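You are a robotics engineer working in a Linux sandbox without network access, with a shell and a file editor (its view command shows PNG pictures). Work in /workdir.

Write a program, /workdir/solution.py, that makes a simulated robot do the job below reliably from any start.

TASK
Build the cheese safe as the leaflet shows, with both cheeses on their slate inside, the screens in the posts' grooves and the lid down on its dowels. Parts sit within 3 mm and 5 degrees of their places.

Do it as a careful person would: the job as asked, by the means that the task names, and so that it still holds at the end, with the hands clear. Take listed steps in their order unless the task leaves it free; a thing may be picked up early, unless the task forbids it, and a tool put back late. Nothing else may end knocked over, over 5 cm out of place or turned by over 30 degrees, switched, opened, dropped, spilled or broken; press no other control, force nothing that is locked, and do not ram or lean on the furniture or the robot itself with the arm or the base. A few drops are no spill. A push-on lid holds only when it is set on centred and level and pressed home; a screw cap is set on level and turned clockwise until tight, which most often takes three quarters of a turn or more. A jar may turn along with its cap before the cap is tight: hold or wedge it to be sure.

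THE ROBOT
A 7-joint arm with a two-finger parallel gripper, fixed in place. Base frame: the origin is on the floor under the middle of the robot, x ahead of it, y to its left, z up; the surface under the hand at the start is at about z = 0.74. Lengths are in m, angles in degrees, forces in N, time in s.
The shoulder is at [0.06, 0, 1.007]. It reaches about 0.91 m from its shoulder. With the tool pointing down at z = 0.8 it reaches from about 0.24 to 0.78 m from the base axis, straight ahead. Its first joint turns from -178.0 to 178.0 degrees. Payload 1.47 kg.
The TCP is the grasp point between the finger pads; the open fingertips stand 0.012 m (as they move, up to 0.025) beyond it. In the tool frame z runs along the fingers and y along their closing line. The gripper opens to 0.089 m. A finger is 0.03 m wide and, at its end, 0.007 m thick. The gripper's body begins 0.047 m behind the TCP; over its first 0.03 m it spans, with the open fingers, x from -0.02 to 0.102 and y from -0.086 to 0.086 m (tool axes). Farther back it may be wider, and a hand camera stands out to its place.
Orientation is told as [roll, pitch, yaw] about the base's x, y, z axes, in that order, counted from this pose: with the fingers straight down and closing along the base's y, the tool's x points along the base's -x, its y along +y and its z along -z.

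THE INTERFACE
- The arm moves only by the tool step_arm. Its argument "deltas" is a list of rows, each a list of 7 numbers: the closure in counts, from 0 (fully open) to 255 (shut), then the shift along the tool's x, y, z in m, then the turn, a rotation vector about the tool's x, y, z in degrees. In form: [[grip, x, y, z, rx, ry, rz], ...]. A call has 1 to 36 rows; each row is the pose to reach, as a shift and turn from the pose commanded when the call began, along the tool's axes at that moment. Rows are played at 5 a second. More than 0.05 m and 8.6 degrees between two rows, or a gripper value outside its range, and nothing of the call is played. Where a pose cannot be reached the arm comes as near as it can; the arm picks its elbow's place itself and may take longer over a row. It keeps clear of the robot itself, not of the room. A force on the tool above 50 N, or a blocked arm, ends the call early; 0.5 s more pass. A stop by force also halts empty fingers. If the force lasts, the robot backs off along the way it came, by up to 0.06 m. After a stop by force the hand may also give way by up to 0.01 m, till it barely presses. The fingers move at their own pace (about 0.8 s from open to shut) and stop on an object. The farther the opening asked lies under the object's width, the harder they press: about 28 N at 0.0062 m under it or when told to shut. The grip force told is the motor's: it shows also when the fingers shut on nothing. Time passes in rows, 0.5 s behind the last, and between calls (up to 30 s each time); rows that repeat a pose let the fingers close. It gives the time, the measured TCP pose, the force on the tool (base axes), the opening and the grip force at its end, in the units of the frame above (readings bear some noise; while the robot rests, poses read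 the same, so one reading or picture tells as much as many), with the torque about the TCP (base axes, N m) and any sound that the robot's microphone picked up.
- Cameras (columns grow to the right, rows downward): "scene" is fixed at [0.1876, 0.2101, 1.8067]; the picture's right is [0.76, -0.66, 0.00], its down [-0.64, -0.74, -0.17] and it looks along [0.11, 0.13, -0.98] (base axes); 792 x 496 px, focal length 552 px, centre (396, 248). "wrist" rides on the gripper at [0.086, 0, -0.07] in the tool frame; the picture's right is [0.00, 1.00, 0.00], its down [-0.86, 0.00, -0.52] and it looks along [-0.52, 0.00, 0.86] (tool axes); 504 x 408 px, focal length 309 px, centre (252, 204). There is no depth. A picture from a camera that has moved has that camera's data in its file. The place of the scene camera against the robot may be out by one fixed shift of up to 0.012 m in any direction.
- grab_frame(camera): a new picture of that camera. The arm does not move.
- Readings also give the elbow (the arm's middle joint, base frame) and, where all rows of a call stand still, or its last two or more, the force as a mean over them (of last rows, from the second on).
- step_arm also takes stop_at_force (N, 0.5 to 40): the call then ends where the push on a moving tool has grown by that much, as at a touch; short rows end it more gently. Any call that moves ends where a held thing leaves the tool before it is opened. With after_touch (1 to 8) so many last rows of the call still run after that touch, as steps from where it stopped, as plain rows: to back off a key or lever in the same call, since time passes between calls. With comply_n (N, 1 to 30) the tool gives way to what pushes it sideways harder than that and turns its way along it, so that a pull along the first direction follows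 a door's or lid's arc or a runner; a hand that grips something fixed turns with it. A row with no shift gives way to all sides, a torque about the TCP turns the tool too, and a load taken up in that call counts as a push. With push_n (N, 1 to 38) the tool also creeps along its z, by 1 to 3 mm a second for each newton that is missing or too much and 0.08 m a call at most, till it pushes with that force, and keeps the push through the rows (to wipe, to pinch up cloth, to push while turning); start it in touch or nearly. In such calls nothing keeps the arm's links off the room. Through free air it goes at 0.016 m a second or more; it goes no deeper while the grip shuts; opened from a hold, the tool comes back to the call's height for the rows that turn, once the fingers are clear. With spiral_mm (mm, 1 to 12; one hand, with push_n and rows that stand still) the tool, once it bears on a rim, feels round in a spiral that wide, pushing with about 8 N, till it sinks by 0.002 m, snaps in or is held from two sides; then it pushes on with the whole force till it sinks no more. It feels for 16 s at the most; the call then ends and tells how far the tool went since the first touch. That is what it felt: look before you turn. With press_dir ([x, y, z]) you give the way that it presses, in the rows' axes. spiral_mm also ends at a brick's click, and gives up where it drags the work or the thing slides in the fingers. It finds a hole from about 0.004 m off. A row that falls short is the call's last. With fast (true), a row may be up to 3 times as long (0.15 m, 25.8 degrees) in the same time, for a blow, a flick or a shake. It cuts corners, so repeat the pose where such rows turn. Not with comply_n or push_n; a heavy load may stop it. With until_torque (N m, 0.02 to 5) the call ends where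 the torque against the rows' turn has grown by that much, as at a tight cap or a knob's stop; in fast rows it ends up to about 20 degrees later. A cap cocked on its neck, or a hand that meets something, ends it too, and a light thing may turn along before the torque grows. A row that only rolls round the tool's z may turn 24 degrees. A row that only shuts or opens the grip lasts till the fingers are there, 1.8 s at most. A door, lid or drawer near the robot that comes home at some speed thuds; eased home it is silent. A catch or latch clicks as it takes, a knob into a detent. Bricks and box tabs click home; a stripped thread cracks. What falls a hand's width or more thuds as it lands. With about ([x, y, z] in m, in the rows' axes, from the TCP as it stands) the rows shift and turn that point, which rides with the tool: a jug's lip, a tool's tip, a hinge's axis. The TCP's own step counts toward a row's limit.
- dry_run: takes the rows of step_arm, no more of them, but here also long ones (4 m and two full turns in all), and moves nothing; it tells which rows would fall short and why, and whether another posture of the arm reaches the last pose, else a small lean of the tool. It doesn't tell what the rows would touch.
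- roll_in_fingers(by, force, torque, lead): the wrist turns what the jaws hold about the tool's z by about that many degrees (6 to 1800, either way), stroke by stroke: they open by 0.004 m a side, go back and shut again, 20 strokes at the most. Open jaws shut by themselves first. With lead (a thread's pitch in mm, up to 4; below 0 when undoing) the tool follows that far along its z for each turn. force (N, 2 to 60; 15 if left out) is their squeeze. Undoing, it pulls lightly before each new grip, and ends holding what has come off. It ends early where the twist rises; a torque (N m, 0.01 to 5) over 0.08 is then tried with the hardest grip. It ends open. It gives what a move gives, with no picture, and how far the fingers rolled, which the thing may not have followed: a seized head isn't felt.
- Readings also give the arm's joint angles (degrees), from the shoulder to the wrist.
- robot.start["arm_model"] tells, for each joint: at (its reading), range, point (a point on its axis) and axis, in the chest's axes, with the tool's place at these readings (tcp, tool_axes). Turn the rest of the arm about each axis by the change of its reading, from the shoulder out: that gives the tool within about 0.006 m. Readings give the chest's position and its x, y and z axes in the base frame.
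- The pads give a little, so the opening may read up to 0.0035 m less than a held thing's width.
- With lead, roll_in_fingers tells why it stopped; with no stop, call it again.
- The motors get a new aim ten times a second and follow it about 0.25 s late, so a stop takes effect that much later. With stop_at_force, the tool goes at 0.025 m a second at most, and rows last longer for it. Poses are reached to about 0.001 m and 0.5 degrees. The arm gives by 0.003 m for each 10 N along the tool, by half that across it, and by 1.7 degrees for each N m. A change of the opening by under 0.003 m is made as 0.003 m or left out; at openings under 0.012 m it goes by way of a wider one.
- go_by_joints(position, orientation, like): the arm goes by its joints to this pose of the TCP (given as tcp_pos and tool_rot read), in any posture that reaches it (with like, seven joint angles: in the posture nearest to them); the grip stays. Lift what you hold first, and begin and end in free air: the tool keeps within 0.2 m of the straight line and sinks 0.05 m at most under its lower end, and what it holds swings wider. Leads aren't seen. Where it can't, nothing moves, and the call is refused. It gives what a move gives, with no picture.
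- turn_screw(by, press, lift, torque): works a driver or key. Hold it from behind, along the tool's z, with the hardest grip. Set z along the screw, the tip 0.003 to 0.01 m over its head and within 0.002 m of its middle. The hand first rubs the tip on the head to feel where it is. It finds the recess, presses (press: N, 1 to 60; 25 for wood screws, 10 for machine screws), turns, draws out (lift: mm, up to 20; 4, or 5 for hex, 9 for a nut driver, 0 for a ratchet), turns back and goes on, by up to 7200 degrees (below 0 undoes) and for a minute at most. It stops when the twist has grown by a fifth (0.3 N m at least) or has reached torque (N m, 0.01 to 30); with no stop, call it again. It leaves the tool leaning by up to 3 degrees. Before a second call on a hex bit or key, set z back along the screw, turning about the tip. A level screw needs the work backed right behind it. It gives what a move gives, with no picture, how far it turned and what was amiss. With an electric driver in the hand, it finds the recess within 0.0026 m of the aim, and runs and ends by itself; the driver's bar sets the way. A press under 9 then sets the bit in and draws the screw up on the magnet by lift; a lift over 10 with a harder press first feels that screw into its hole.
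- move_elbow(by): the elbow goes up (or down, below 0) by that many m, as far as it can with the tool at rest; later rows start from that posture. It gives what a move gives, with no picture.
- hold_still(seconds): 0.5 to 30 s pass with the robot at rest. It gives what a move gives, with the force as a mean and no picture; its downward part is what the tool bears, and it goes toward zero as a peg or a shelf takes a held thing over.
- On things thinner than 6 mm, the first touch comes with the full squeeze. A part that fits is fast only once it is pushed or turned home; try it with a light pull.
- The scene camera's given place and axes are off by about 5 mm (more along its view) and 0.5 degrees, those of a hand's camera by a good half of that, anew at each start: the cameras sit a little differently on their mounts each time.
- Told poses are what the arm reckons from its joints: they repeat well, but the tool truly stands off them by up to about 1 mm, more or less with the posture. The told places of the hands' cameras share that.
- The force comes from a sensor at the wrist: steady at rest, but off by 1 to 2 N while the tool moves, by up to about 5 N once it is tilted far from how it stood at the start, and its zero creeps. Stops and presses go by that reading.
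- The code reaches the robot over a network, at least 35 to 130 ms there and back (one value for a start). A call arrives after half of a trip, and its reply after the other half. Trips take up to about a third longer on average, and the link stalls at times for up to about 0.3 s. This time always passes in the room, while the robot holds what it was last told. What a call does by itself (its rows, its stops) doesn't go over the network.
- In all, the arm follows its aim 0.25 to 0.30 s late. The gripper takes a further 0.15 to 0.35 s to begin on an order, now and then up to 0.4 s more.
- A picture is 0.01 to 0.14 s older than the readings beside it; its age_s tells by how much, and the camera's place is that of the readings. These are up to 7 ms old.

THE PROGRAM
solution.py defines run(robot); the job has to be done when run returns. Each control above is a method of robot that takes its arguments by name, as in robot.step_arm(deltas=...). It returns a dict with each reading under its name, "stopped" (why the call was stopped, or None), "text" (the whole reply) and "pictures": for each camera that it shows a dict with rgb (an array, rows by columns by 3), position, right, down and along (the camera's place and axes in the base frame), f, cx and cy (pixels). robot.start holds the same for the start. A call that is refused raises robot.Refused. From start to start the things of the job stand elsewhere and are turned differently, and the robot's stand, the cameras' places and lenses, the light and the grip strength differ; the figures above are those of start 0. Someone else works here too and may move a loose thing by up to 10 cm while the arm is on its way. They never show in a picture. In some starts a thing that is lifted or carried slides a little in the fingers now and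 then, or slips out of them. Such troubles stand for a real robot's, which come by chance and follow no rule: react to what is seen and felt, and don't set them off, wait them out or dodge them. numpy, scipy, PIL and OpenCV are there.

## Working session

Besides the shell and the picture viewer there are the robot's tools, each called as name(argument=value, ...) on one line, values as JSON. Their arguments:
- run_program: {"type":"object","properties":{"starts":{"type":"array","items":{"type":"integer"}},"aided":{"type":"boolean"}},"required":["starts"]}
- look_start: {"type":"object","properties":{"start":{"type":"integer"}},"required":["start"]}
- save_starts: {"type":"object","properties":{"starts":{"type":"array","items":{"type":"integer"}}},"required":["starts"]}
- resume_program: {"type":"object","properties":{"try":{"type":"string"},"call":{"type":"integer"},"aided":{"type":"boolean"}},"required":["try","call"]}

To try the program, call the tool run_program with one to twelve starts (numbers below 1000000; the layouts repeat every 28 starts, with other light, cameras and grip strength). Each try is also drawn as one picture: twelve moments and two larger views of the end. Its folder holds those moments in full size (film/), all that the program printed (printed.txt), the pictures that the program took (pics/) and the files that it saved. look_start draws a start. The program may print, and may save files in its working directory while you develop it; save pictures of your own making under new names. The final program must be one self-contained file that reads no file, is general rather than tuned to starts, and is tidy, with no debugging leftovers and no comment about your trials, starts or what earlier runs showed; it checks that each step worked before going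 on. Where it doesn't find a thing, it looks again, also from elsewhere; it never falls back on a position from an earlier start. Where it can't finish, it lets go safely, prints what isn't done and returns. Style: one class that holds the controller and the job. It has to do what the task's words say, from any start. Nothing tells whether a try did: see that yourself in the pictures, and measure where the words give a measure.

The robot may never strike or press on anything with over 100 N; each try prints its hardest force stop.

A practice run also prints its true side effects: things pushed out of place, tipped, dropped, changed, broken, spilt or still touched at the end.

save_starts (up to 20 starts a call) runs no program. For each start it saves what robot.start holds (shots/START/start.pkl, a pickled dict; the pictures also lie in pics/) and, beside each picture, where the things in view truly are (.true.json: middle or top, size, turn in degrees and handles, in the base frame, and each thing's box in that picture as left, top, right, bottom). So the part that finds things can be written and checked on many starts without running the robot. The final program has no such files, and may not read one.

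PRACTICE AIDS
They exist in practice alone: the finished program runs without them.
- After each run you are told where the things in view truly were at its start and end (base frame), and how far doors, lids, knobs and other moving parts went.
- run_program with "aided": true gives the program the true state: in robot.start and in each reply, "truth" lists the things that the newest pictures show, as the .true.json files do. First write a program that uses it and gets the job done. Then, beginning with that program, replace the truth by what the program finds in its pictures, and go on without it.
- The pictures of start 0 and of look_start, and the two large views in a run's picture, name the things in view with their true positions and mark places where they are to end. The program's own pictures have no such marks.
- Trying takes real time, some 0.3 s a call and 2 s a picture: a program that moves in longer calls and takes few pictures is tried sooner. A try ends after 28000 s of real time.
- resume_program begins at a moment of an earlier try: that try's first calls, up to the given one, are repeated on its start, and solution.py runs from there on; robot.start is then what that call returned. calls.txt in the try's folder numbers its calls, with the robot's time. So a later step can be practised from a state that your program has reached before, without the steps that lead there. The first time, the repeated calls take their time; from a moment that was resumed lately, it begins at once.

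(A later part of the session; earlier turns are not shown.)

View /workdir/v/tile0.jpg

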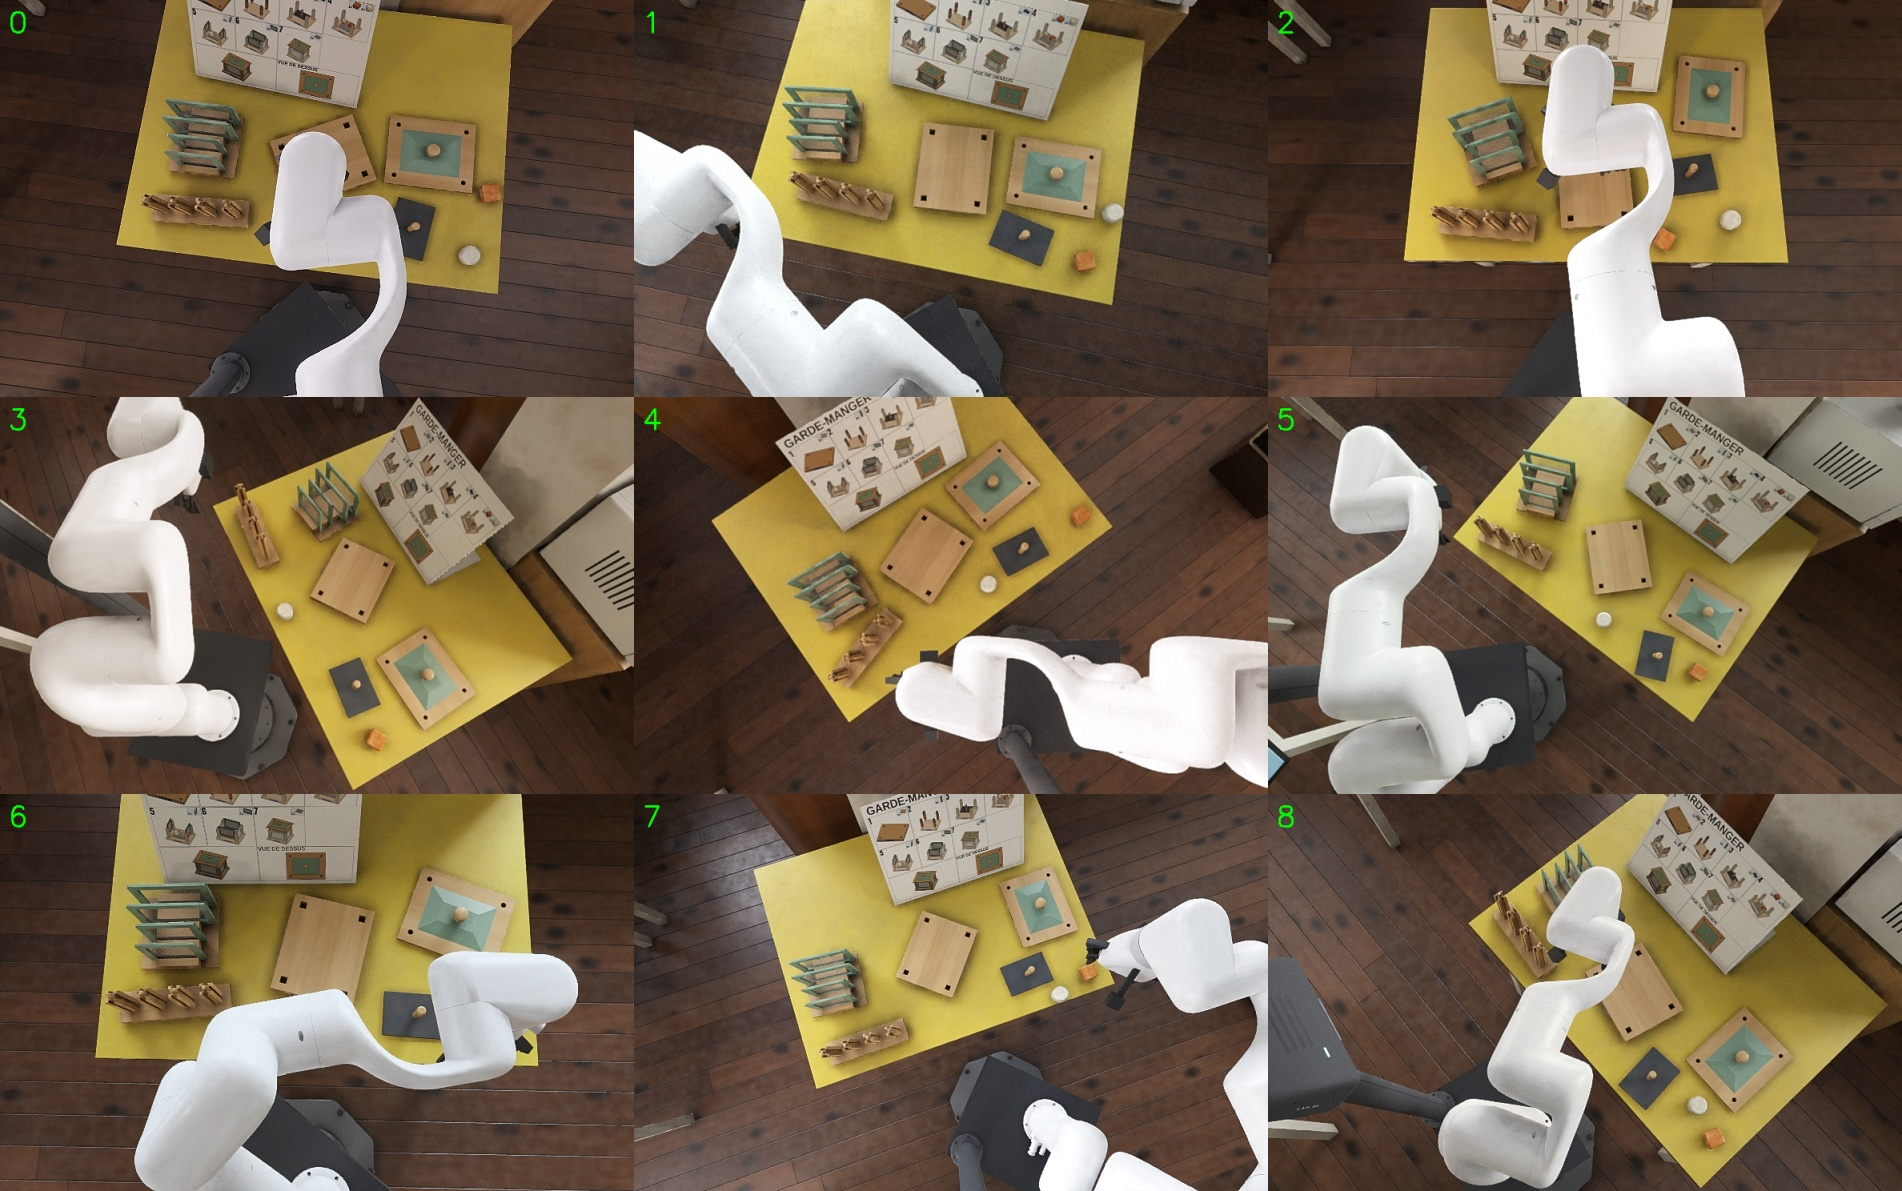

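View /workdir/v/tile1.jpg

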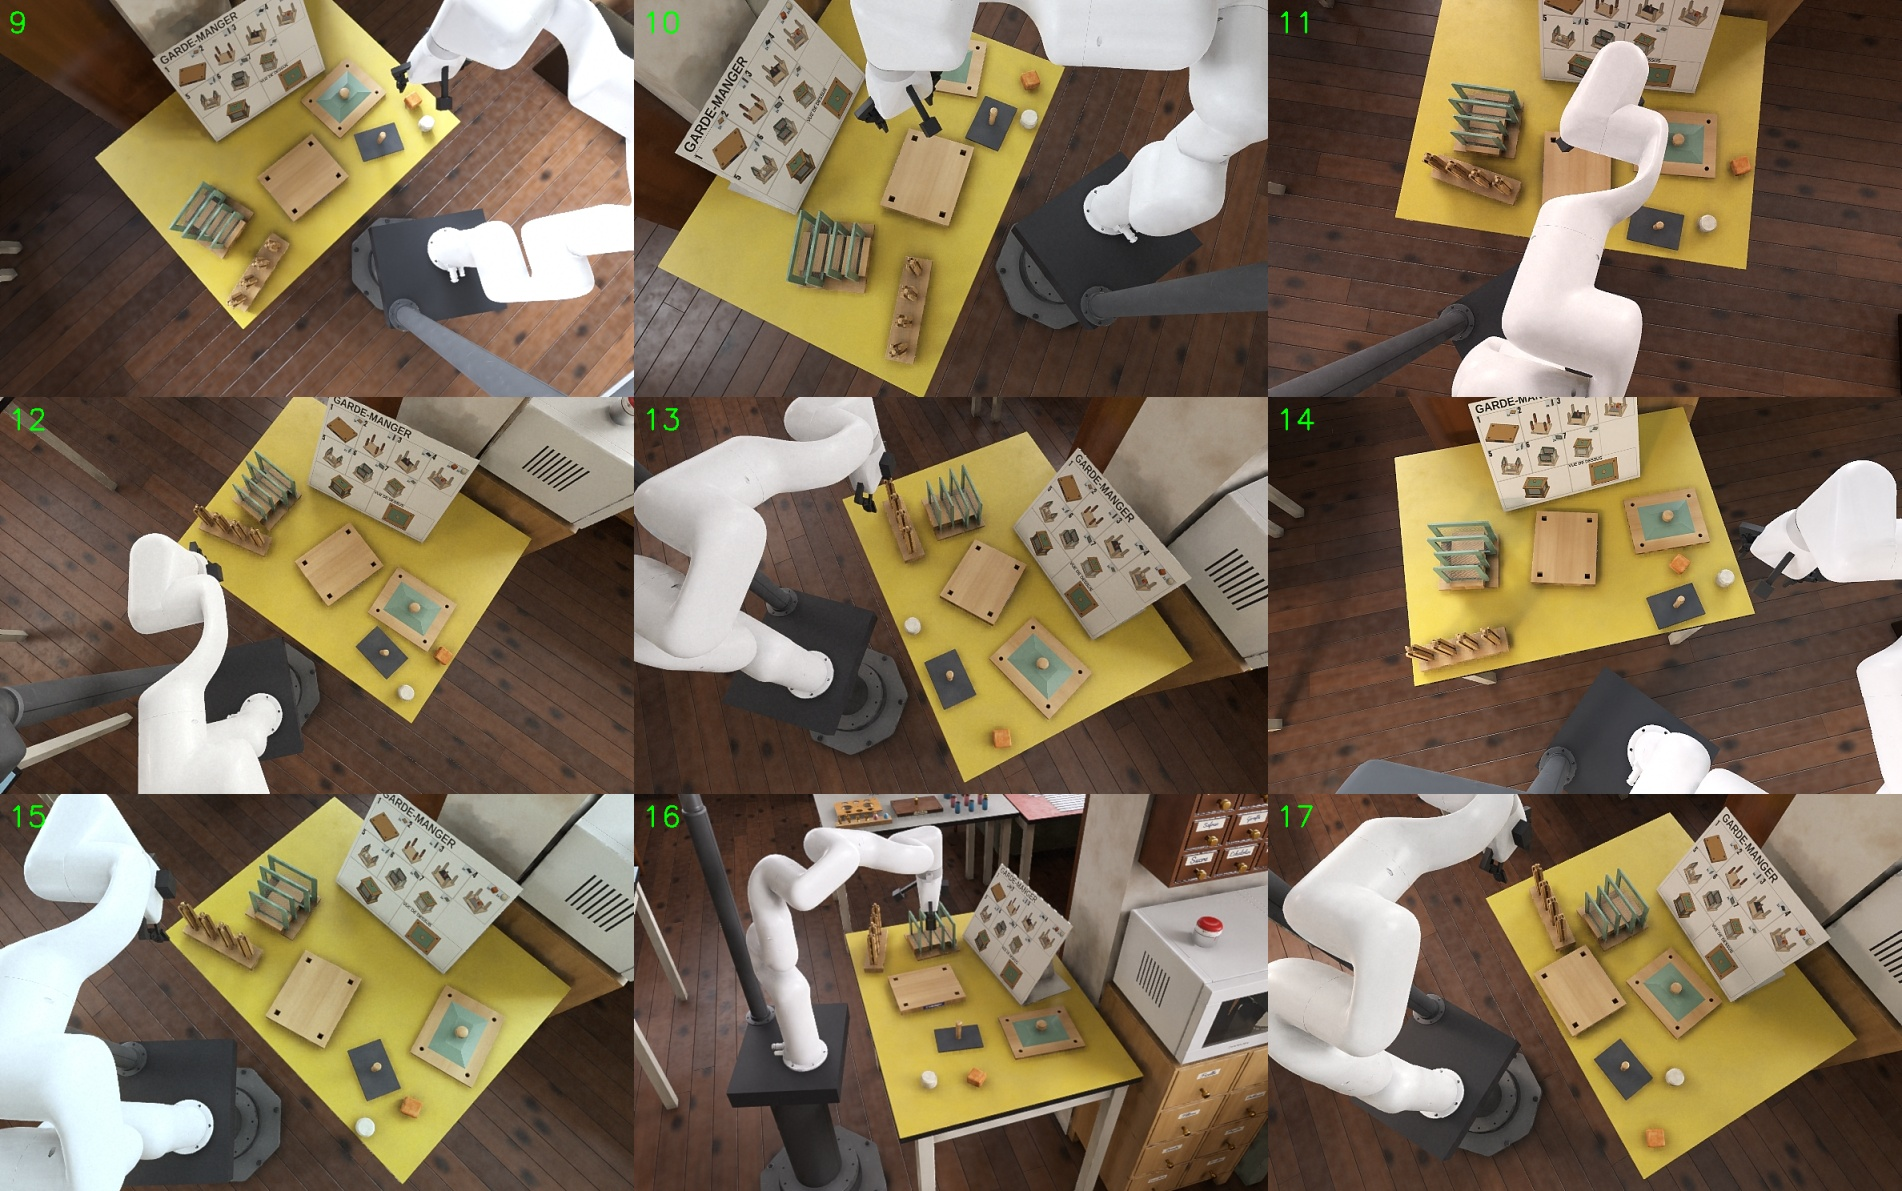

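View /workdir/v/tile2.jpg

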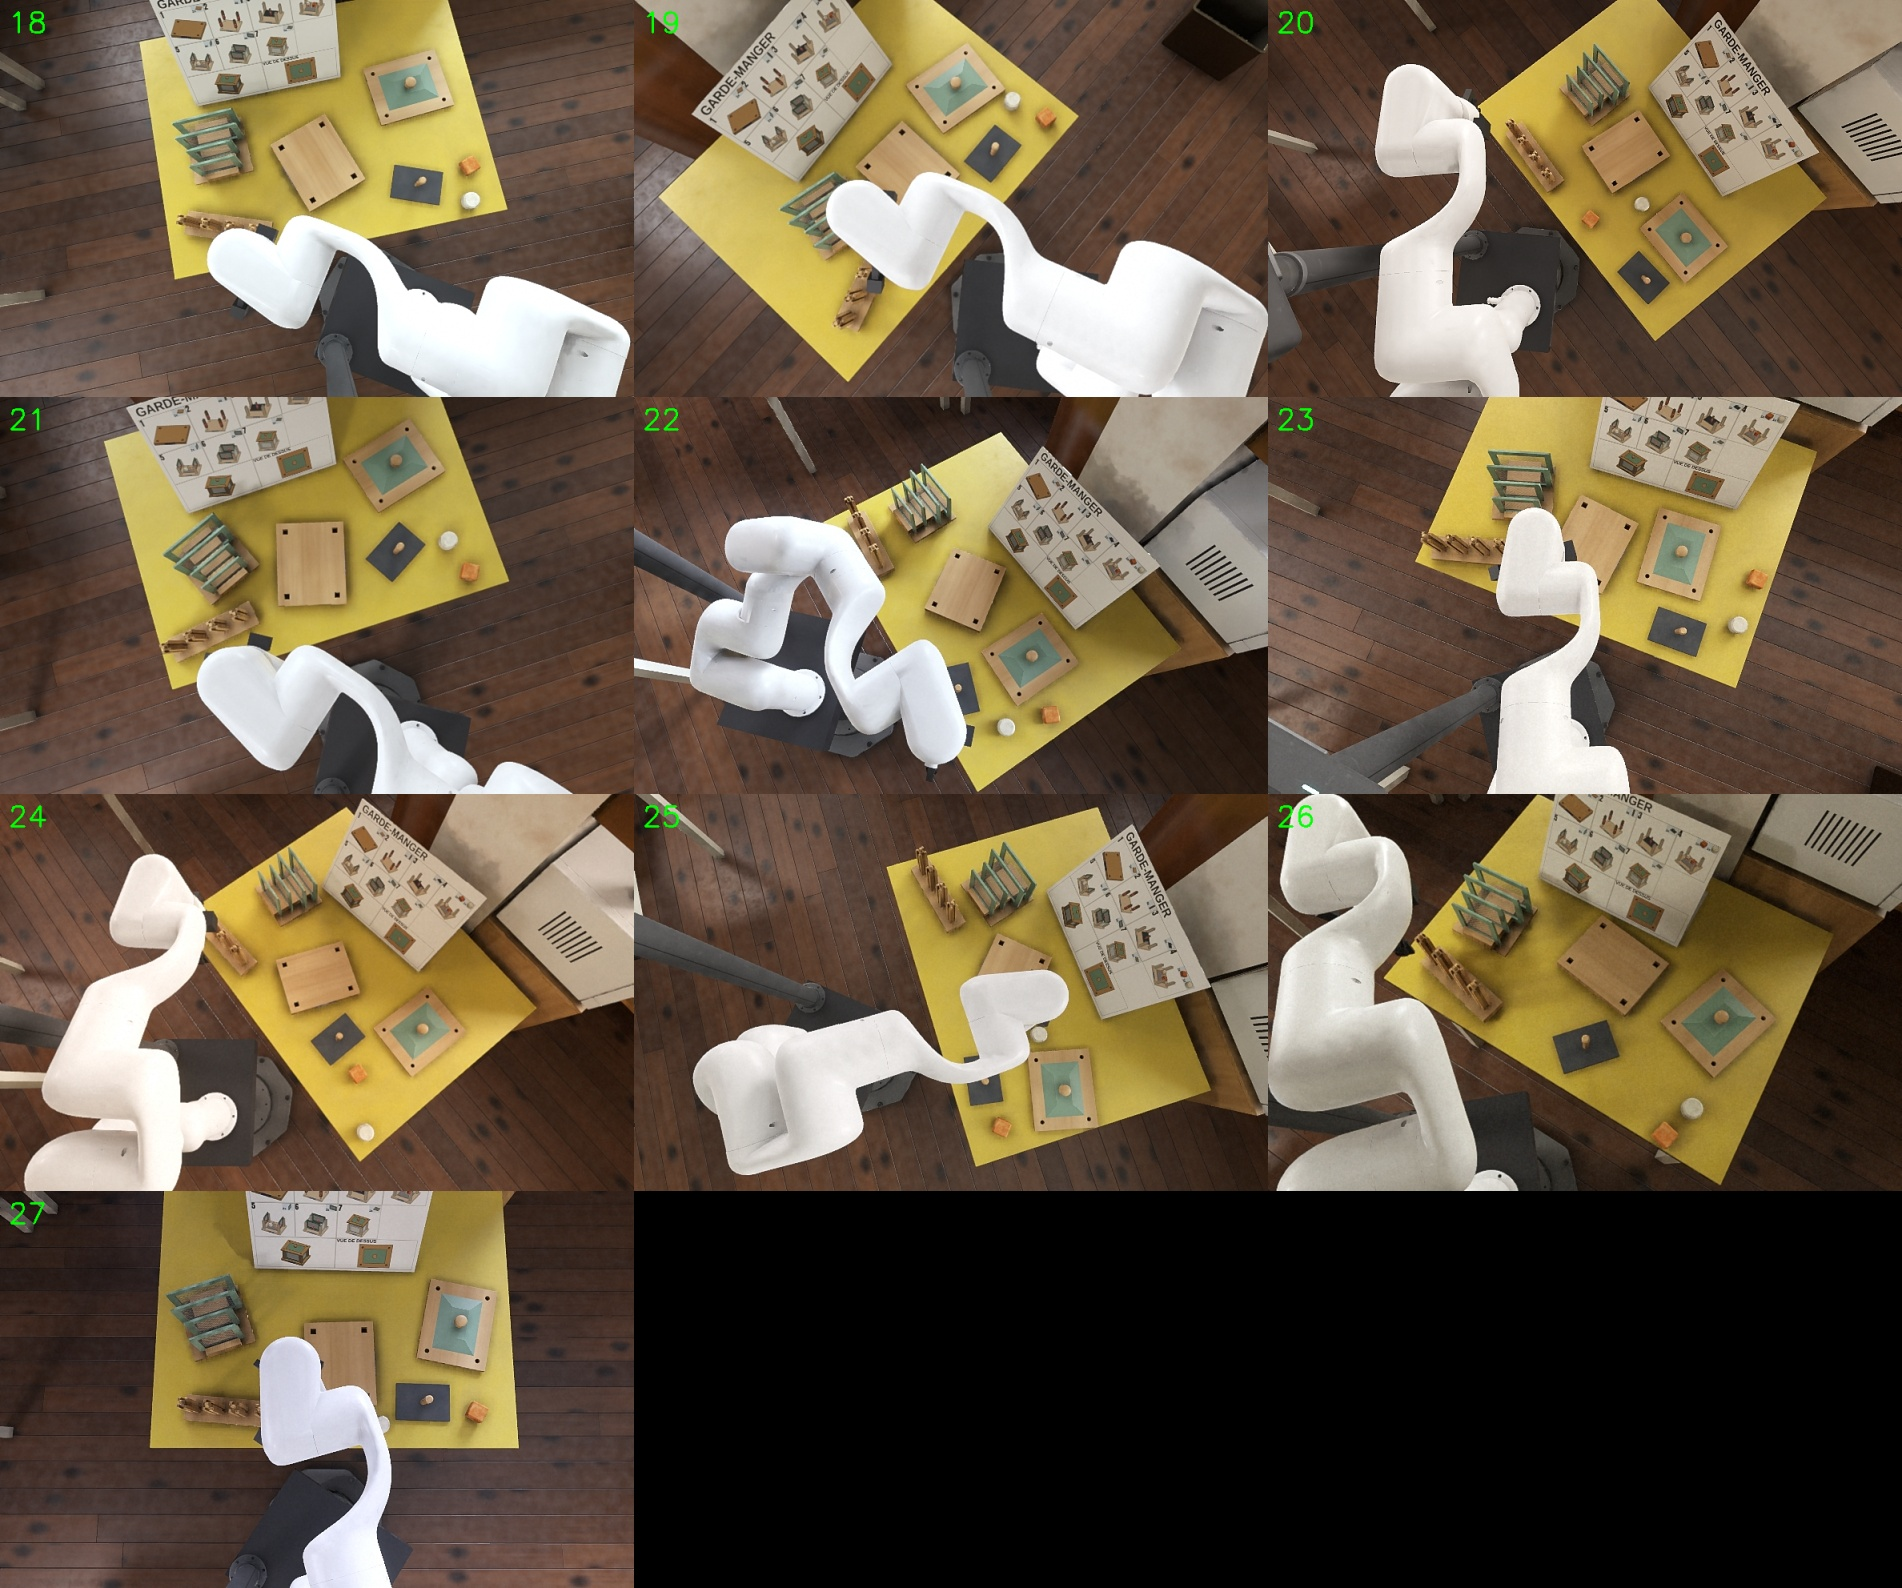

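```bash
cd /workdir; cat > base.py <<'E'
import numpy as np, cv2, pickle, os, json
from scipy.spatial.transform import Rotation as Rot
R0=np.diag([-1.,1,-1])
def rot(yaw,pitch=0,roll=0):
    return Rot.from_euler('xyz',[roll,pitch,yaw],degrees=True).as_matrix()@R0
class B:
    def __init__(s,robot):
        s.r=robot; s.take(robot.start); s.g=0; s.log=[]
    def take(s,o):
        s.o=o; s.p=np.array(o['tcp_pos']); a=o['tool_rot']; s.R=rot(a[2],a[1],a[0])
        if o.get('truth'): s.truth=o['truth']
        return o
    def rows(s,p,R,g,v=0.04,w=8):
        d=s.R.T@(np.array(p)-s.p); rv=Rot.from_matrix(s.R.T@R).as_rotvec(degrees=True)
        n=int(max(1,np.ceil(np.linalg.norm(d)/v),np.ceil(np.linalg.norm(rv)/w)))
        return [[g,*map(float,d*k/n),*map(float,rv*k/n)] for k in range(1,n+1)]
    def move(s,p,R=None,g=None,v=0.04,**kw):
        if R is None: R=s.R
        if g is not None: s.g=g
        rows=s.rows(p,R,s.g,v)
        while len(rows)>36:
            s.take(s.r.step_arm(deltas=rows[:36],**kw)); rows=s.rows(p,R,s.g,v)
        return s.take(s.r.step_arm(deltas=rows,**kw))
    def snap(s,name,cam='wrist'):
        o=s.r.grab_frame(camera=cam); s.take(o)
        pickle.dump(o,open(name+'.pkl','wb'))
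        cv2.imwrite(name+'.png',o['pictures'][cam]['rgb'][:,:,::-1])
        return o['pictures'][cam]
    def view(s,target,dist,yaw,pitch=0):
        R=rot(yaw,pitch)
        cam=np.array(target)-dist*R@np.array([-0.52,0,0.854])
        return s.move(cam-R@np.array([0.086,0,-0.07]),R)
E
cat base.py > solution.py; cat >> solution.py <<'E'
def run(robot):
    b=B(robot)
    print(os.getcwd(), os.listdir('.'))
    T=robot.start['truth']; print(T)
    if isinstance(T,dict): T=T['things']
    g=lambda n:[t for t in T if t['name']==n]
    L=g('cheese safe leaflet')[0]; c=np.array(L['centre']); y=L['yaw']+90
    u=np.array([np.cos(np.radians(y-90)),np.sin(np.radians(y-90)),0]); f=np.array([np.cos(np.radians(y)),np.sin(np.radians(y)),0])
    up=f*0.55+np.array([0,0,0.83])
    o=b.view(c,0.33,y,-15); print(o['text'], o.keys()); b.snap('L0')
    k=0
    for dv in (0.07,-0.03):
      for du in (-0.12,0,0.12):
        k+=1
        o=b.view(c+u*du+up*dv,0.2,y,-15); print(o['text']); b.snap('L%d'%k)
    b.move(b.p+[0,0,0.1]-f*0.1)
    P=g('grooved post'); c=np.mean([p['centre'] for p in P],0); y=P[0]['yaw']+90
    b.view(c+[0,0,0.07],0.25,y); b.snap('P0')
    b.view(np.array(P[1]['centre'])+[0,0,0.06],0.16,y); b.snap('P1')
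    b.view(np.array(P[1]['centre'])+[0,0,0.06],0.2,y,25); b.snap('P2')
    b.view(c+[0,0,0.07],0.25,y)
    b.view(c+[0,0,0.07],0.25,y-80); b.snap('P3')
    b.view(c+[0,0,0.07],0.25,y+80); b.snap('P4')
    P=g('short screen')+g('long screen'); c=np.mean([p['centre'] for p in P],0); y=P[0]['yaw']+90
    b.view(c+[0,0,0.06],0.25,y); b.snap('S0')
    b.view(c+[0,0,0.06],0.25,y-90); b.snap('S1')
    for n in ['cheese safe base','cheese slate','round cheese','square cheese','cheese safe lid']:
        t=g(n)[0]; c=np.array(t['centre']); y=np.degrees(np.arctan2(c[1],c[0]))
        b.move(np.r_[b.p[:2],1.0])
        b.view(c,0.36,y); 
        o=b.view(c,0.26 if 'safe' in n else 0.2,y); print(n,o['text']); b.snap(n.replace(' ','_'))
    o=b.snap('scene','scene')
E
```

```text
(no output)
```

run_program(starts=[11], aided=true)

```text
start 11: the program crashed; ended at 3 s after 2 calls; force stops 0; side effects: none; picture: runs/004_start11/film.png
truly, at the start (base frame, m): cheese safe base middle [0.351, 0.339, 0.75], turned -123.0 degrees; grooved post middle [0.061, 0.526, 0.818], turned -50.0 degrees; grooved post middle [0.098, 0.482, 0.818], turned -50.0 degrees; grooved post middle [0.135, 0.437, 0.818], turned -50.0 degrees; grooved post middle [0.173, 0.393, 0.818], turned -50.0 degrees; short screen middle [0.179, 0.526, 0.805], turned -39.0 degrees; short screen middle [0.204, 0.557, 0.805], turned -39.0 degrees; long screen middle [0.229, 0.588, 0.805], turned -39.0 degrees; long screen middle [0.254, 0.619, 0.805], turned -39.0 degrees; cheese slate middle [0.452, 0.112, 0.775], turned -43.0 degrees; round cheese middle [0.567, 0.05, 0.755], turned 64.0 degrees; square cheese middle [0.729, 0.131, 0.753], turned 78.0 degrees; cheese safe lid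 middle [0.62, 0.274, 0.762], turned -36.0 degrees; cheese safe leaflet middle [0.63, 0.567, 0.873], turned -37.0 degrees; screen holder middle [0.216, 0.572, 0.754], turned -39.0 degrees; post holder middle [0.117, 0.459, 0.75], turned -50.0 degrees
truly, at the end (base frame, m): cheese safe base middle [0.351, 0.339, 0.75], turned -123.0 degrees; grooved post middle [0.061, 0.526, 0.818], turned -50.0 degrees; grooved post middle [0.098, 0.482, 0.818], turned -50.0 degrees; grooved post middle [0.135, 0.437, 0.818], turned -50.0 degrees; grooved post middle [0.173, 0.393, 0.818], turned -50.0 degrees; short screen middle [0.179, 0.526, 0.805], turned -39.0 degrees; short screen middle [0.204, 0.557, 0.805], turned -39.0 degrees; long screen middle [0.229, 0.588, 0.805], turned -39.0 degrees; long screen middle [0.254, 0.619, 0.805], turned -39.0 degrees; square cheese middle [0.729, 0.131, 0.753], turned 78.0 degrees; cheese safe lid middle [0.62, 0.274, 0.762], turned -36.0 degrees; cheese safe leaflet middle [0.63, 0.567, 0.873], turned -37.0 degrees
re': [0.254, 0.619, 0.805], 'size': [0.156, 0.006, 0.114], 'yaw': -39.0, 'tilt': 0, 'foot_top_z': [0.748, 0.862]}, {'name': 'cheese slate', 'centre': [0.452, 0.112, 0.775], 'size': [0.136, 0.094, 0.071], 'yaw': -43.0, 'tilt': 0, 'foot_top_z': [0.74, 0.811]}, {'name': 'round cheese', 'centre': [0.567, 0.05, 0.755], 'size': [0.044, 0.044, 0.031], 'yaw': 64.0, 'tilt': 0, 'foot_top_z': [0.74, 0.771]}, {'name': 'square cheese', 'centre': [0.729, 0.131, 0.753], 'size': [0.042, 0.042, 0.026], 'yaw': 78.0, 'tilt': 0, 'foot_top_z': [0.74, 0.766]}, {'name': 'cheese safe lid', 'centre': [0.62, 0.274, 0.762], 'size': [0.216, 0.176, 0.044], 'yaw': -36.0, 'tilt': 0, 'foot_top_z': [0.74, 0.784]}, {'name': 'cheese safe leaflet', 'centre':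 [0.63, 0.567, 0.873], 'size': [0.42, 0.193, 0.265], 'yaw': -37.0, 'tilt': 0, 'foot_top_z': [0.74, 1.005]}, {'name': 'screen holder', 'centre': [0.216, 0.572, 0.754], 'size': [0.164, 0.16, 0.028], 'yaw': -39.0, 'tilt': 0, 'foot_top_z': [0.74, 0.768]}, {'name': 'post holder', 'centre': [0.117, 0.459, 0.75], 'size': [0.23, 0.064, 0.02], 'yaw': -50.0, 'tilt': 0, 'foot_top_z': [0.74, 0.76]}]
t: 2.8
tcp_pos: [0.546, 0.4579, 1.0555]
tool_rot: [-0.1, -15.2, 52.8]
force: [0.1, 0.1, -0.1]
wrist_torque: [-0.01, 0.01, 0.0]
opening: 0.0889
gripper_force: 0.1
joint angles: [8.8, 36.8, 53.6, 69.2, -30.3, 72.1, -174.8]
elbow: [0.252, 0.0731, 1.2231]
joints allow a turn about the tool's z of: [360.0, 0.0]
chest position: [-0.0, -0.0002, 1.007]
chest axes: [[1.0, 0.0, 0.0], [0.0, 1.0, 0.0], [0.0, 0.0, 1.0]] dict_keys(['stopped', 'text', 't', 'tcp_pos', 'tool_rot', 'force', 'wrist_torque', 'opening', 'gripper_force', 'joint angles', 'elbow', "joints allow a turn about the tool's z of", 'chest position', 'chest axes', 'truth', 'pictures'])
Traceback (most recent call last):
  File "solution.py", line 42, in run
    o=b.view(c,0.33,y,-15); print(o['text'], o.keys()); b.snap('L0')
                                                        ~~~~~~^^^^^^
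  File "solution.py", line 25, in snap
    o=s.r.grab_frame(camera=cam); s.take(o)
                                  ~~~~~~^^^
  File "solution.py", line 10, in take
    s.o=o; s.p=np.array(o['tcp_pos']); a=o['tool_rot']; s.R=rot(a[2],a[1],a[0])
                        ~^^^^^^^^^^^
KeyError: 'tcp_pos'
```

```bash
cd /workdir; ls -R runs/004_start11 | head -40; cat runs/004_start11/calls.txt; head -c 600 runs/004_start11/printed.txt; sed -i 's/o=s.r.grab_frame(camera=cam); s.take(o)/o=s.r.grab_frame(camera=cam); o["reading"]={k:v for k,v in s.o.items() if k!="pictures"}/' base.py solution.py
python3 - <<'E'
s=open('solution.py').read()
s=s.replace("print(o['text'], o.keys())","print(o['text'], o['pictures'].keys())")
s=s.replace("; print(T)","")
i=s.index("    b.move(b.p+[0,0,0.1]-f*0.1)")
s=s[:i]+'''    b.move(b.p+[0,0,0.1]-f*0.1)
    b.move([0.35,0.35,1.1],rot(-30))
    P=g('grooved post'); c=np.mean([p['centre'] for p in P],0); y=P[0]['yaw']+90
    b.view(c+[0,0,0.07],0.25,y); b.snap('P0')
    b.view(np.array(P[1]['centre'])+[0,0,0.06],0.16,y); b.snap('P1')
    b.view(c+[0,0,0.07],0.25,y-90); b.snap('P2')
    b.view(c+[0,0,0.07],0.25,y-180); b.snap('P3')
    b.view(np.array(P[2]['centre'])+[0,0,0.06],0.18,y-180,31); b.snap('P4')
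    b.view(c+[0,0,0.07],0.28,y-90)
    P=g('short screen')+g('long screen'); c=np.mean([p['centre'] for p in P],0); y=P[0]['yaw']+90
    b.view(c+[0,0,0.06],0.25,y); b.snap('S0')
    b.view(c+[0,0,0.06],0.25,y-90); b.snap('S1')
    for n in ['cheese safe base','cheese slate','round cheese','square cheese','cheese safe lid']:
        t=g(n)[0]; c=np.array(t['centre']); y=np.degrees(np.arctan2(c[1],c[0]))-60
        b.move(np.r_[b.p[:2],1.0])
        b.view(c,0.36,y); 
        o=b.view(c,0.26 if 'safe' in n else 0.2,y); print(n,o['text']); b.snap(n.replace(' ','_'))
    o=b.snap('scene','scene')
'''
open('solution.py','w').write(s)
E
```

```text
runs/004_start11:
calls.txt
film
film.png
pics
printed.txt
solution.py

runs/004_start11/film:
00_0s.png
01_0s.png
02_0s.png
03_0s.png
04_0s.png
05_0s.png
06_3s.png
07_3s.png
08_3s.png
09_3s.png
10_3s.png
11_3s.png

runs/004_start11/pics:
000_scene.json
000_scene.png
000_wrist.json
000_wrist.png
002_wrist.json
002_wrist.png
1 2.8 s step_arm
2 2.8 s grab_frame
/workdir/runs/004_start11 ['.link', 'solution.py', 'printed.txt', 'pics']
[{'name': 'cheese safe base', 'centre': [0.351, 0.339, 0.75], 'size': [0.216, 0.176, 0.02], 'yaw': -123.0, 'tilt': 0, 'foot_top_z': [0.74, 0.76]}, {'name': 'grooved post', 'centre': [0.061, 0.526, 0.818], 'size': [0.024, 0.024, 0.14], 'yaw': -50.0, 'tilt': 0, 'foot_top_z': [0.748, 0.887]}, {'name': 'grooved post', 'centre': [0.098, 0.482, 0.818], 'size': [0.024, 0.024, 0.14], 'yaw': -50.0, 'tilt': 0, 'foot_top_z': [0.748, 0.887]}, {'name': 'grooved post', 'centre': [0.135, 0.437, 0.818], 'size': [0.024, 0.024, 0.14], 'ya
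```

run_program(starts=[11], aided=true)

```text
start 11: the program ran to its end; ended at 62 s after 52 calls; force stops 0; side effects: none; picture: runs/005_start11/film.png
truly, at the start (base frame, m): cheese safe base middle [0.351, 0.339, 0.75], turned -123.0 degrees; grooved post middle [0.061, 0.526, 0.818], turned -50.0 degrees; grooved post middle [0.098, 0.482, 0.818], turned -50.0 degrees; grooved post middle [0.135, 0.437, 0.818], turned -50.0 degrees; grooved post middle [0.173, 0.393, 0.818], turned -50.0 degrees; short screen middle [0.179, 0.526, 0.805], turned -39.0 degrees; short screen middle [0.204, 0.557, 0.805], turned -39.0 degrees; long screen middle [0.229, 0.588, 0.805], turned -39.0 degrees; long screen middle [0.254, 0.619, 0.805], turned -39.0 degrees; cheese slate middle [0.452, 0.112, 0.775], turned -43.0 degrees; round cheese middle [0.567, 0.05, 0.755], turned 64.0 degrees; square cheese middle [0.729, 0.131, 0.753], turned 78.0 degrees; cheese safe lid middle [0.62, 0.274, 0.762], turned -36.0 degrees; cheese safe leaflet middle [0.63, 0.567, 0.873], turned -37.0 degrees; screen holder middle [0.216, 0.572, 0.754], turned -39.0 degrees; post holder middle [0.117, 0.459, 0.75], turned -50.0 degrees
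truly, at the end (base frame, m): cheese safe base middle [0.351, 0.339, 0.75], turned -123.0 degrees; grooved post middle [0.061, 0.526, 0.818], turned -50.0 degrees; grooved post middle [0.098, 0.482, 0.818], turned -50.0 degrees; grooved post middle [0.135, 0.437, 0.818], turned -50.0 degrees; grooved post middle [0.173, 0.393, 0.818], turned -50.0 degrees; short screen middle [0.179, 0.526, 0.805], turned -39.0 degrees; short screen middle [0.204, 0.557, 0.805], turned -39.0 degrees; long screen middle [0.229, 0.588, 0.805], turned -39.0 degrees; long screen middle [0.254, 0.619, 0.805], turned -39.0 degrees; cheese slate middle [0.452, 0.112, 0.775], turned -43.0 degrees; round cheese middle [0.567, 0.05, 0.755], turned 64.0 degrees; square cheese middle [0.729, 0.131, 0.753], turned 78.0 degrees; cheese safe lid middle [0.62, 0.274, 0.762], turned -36.0 degrees; cheese safe leaflet middle [0.63, 0.567, 0.873], turned -37.0 degrees
1322, 1.071]
out of reach, approached as far as the arm can: row 3 (row 3: joint 7 at its end (1 is at the shoulder); short by 0.029 m and 0.0 degrees)
joints allow a turn about the tool's z of: [350.0, 0.0]
chest position: [-0.0, -0.0002, 1.007]
chest axes: [[1.0, -0.0002, 0.0], [0.0002, 1.0, 0.0], [0.0, 0.0, 1.0]]
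cheese safe base t: 41.0
tcp_pos: [0.3041, 0.3525, 0.9021]
tool_rot: [-0.4, 0.1, -16.0]
force: [0.0, 0.3, 0.2]
wrist_torque: [-0.04, 0.01, 0.0]
opening: 0.0889
gripper_force: 0.1
joint angles: [-23.7, 75.6, 106.3, 125.0, -68.6, 94.8, -59.8]
elbow: [0.337, -0.0669, 1.0941]
joints allow a turn about the tool's z of: [270.0, -120.0]
chest position: [-0.0, -0.0002, 1.007]
chest axes: [[1.0, 0.0, 0.0], [0.0, 1.0, 0.0], [0.0, 0.0, 1.0]]
cheese slate t: 45.3
tcp_pos: [0.4402, 0.1251, 0.8763]
tool_rot: [-0.2, -0.2, -46.1]
force: [0.1, 0.2, 0.2]
wrist_torque: [-0.04, -0.02, 0.01]
opening: 0.0889
gripper_force: 0.2
joint angles: [-62.1, 88.9, 108.6, 132.1, -76.7, 103.2, -62.2]
elbow: [0.241, -0.235, 1.0291]
joints allow a turn about the tool's z of: [280.0, -110.0]
chest position: [0.0001, -0.0002, 1.007]
chest axes: [[1.0, 0.0, -0.0001], [0.0, 1.0, 0.0], [0.0001, 0.0, 1.0]]
round cheese t: 50.9
tcp_pos: [0.5565, 0.0649, 0.8552]
tool_rot: [-0.1, 0.0, -54.9]
force: [0.1, -0.1, 0.2]
wrist_torque: [0.0, 0.02, 0.01]
opening: 0.0889
gripper_force: 0.1
joint angles: [-58.9, 87.5, 102.3, 112.3, -82.8, 100.5, -70.8]
elbow: [0.255, -0.2241, 1.0312]
joints allow a turn about the tool's z of: [250.0, -100.0]
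chest position: [-0.0, -0.0003, 1.007]
chest axes: [[1.0, 0.0, 0.0], [0.0, 1.0, 0.0], [0.0, 0.0, 1.0]]
square cheese t: 56.0
tcp_pos: [0.7176, 0.1468, 0.8537]
tool_rot: [0.2, 0.0, -49.6]
force: [0.1, 0.3, -0.1]
wrist_torque: [-0.04, 0.01, 0.0]
opening: 0.0889
gripper_force: 0.0
joint angles: [-21.9, 82.5, 94.5, 61.0, -85.5, 97.4, -90.7]
elbow: [0.3491, -0.059, 1.049]
joints allow a turn about the tool's z of: [260.0, -80.0]
chest position: [-0.0, -0.0002, 1.007]
chest axes: [[1.0, 0.0, 0.0], [0.0, 1.0, 0.0], [0.0, 0.0, 1.0]]
cheese safe lid t: 62.2
tcp_pos: [0.5796, 0.3031, 0.9147]
tool_rot: [-0.1, 0.1, -36.0]
force: [-0.4, 1.0, 0.1]
wrist_torque: [-0.12, -0.04, 0.01]
opening: 0.0889
gripper_force: 0.1
joint angles: [-18.3, 77.7, 100.3, 82.4, -78.9, 101.7, -77.7]
elbow: [0.3463, -0.0398, 1.0779]
joints allow a turn about the tool's z of: [260.0, -90.0]
chest position: [-0.0, -0.0002, 1.007]
chest axes: [[1.0, -0.0001, 0.0], [0.0001, 1.0, 0.0], [0.0, 0.0, 1.0]]
```

```bash
cd /workdir; cat > mont.py <<'E'
import sys,cv2,numpy as np,os
# mont.py out cols scale files
out,cols,sc=sys.argv[1],int(sys.argv[2]),float(sys.argv[3])
ims=[]
for f in sys.argv[4:]:
    im=cv2.imread(f); im=cv2.resize(im,None,fx=sc,fy=sc,interpolation=cv2.INTER_CUBIC if sc>1 else cv2.INTER_AREA)
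    cv2.putText(im,os.path.basename(f)[:-4],(5,18),0,0.6,(0,255,0),2); ims.append(im)
h=max(i.shape[0] for i in ims); w=max(i.shape[1] for i in ims)
ims=[cv2.copyMakeBorder(i,0,h-i.shape[0],0,w-i.shape[1],0) for i in ims]
while len(ims)%cols: ims.append(ims[0]*0)
cv2.imwrite(out,np.vstack([np.hstack(ims[i:i+cols]) for i in range(0,len(ims),cols)]),[cv2.IMWRITE_JPEG_QUALITY,92])
E
R=runs/005_start11; python3 mont.py v/a.jpg 3 1.3 $R/L[1-6].png; python3 mont.py v/b.jpg 1 3 $R/L0.png; python3 mont.py v/c.jpg 2 1.8 $R/P[1-4].png; grep -E "joint angles|reach|tcp_pos" $R/printed.txt; ls $R/pics | wc -l
```

```text
tcp_pos: [0.5461, 0.458, 1.0554]
joint angles: [9.1, 36.7, 53.2, 69.1, -30.1, 72.1, -175.2]
tcp_pos: [0.5384, 0.5583, 1.0383]
joint angles: [40.0, 59.2, 43.6, 24.2, -38.2, 87.2, -176.2]
out of reach, approached as far as the arm can: row 3 (row 3: joint 7 at its end (1 is at the shoulder); short by 0.005 m and 0.0 degrees)
tcp_pos: [0.5406, 0.5583, 1.0362]
joint angles: [40.0, 60.0, 45.3, 23.3, -39.9, 87.4, -176.5]
out of reach, approached as far as the arm can: row 1 (row 1: joint 7 at its end (1 is at the shoulder); short by 0.027 m and 0.0 degrees)
tcp_pos: [0.5482, 0.5531, 1.0341]
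joint angles: [38.4, 60.9, 50.2, 23.4, -44.3, 87.7, -176.5]
out of reach, approached as far as the arm can: row 1 (row 1: joint 7 at its end (1 is at the shoulder); short by 0.03 m and 0.0 degrees)
tcp_pos: [0.4991, 0.5907, 0.941]
joint angles: [28.0, 57.0, 53.9, 56.2, -47.8, 69.5, -161.4]
tcp_pos: [0.5923, 0.5202, 0.9396]
joint angles: [20.7, 59.3, 53.4, 51.1, -45.6, 70.5, -173.2]
tcp_pos: [0.6412, 0.481, 0.9401]
joint angles: [16.8, 79.4, 101.3, 39.6, -92.9, 90.4, -175.5]
out of reach, approached as far as the arm can: row 3 (row 3: joint 7 at its end (1 is at the shoulder); short by 0.029 m and 0.0 degrees)
tcp_pos: [0.3041, 0.3525, 0.9021]
joint angles: [-23.7, 75.6, 106.3, 125.0, -68.6, 94.8, -59.8]
tcp_pos: [0.4402, 0.1251, 0.8763]
joint angles: [-62.1, 88.9, 108.6, 132.1, -76.7, 103.2, -62.2]
tcp_pos: [0.5565, 0.0649, 0.8552]
joint angles: [-58.9, 87.5, 102.3, 112.3, -82.8, 100.5, -70.8]
tcp_pos: [0.7176, 0.1468, 0.8537]
joint angles: [-21.9, 82.5, 94.5, 61.0, -85.5, 97.4, -90.7]
tcp_pos: [0.5796, 0.3031, 0.9147]
joint angles: [-18.3, 77.7, 100.3, 82.4, -78.9, 101.7, -77.7]
44
```

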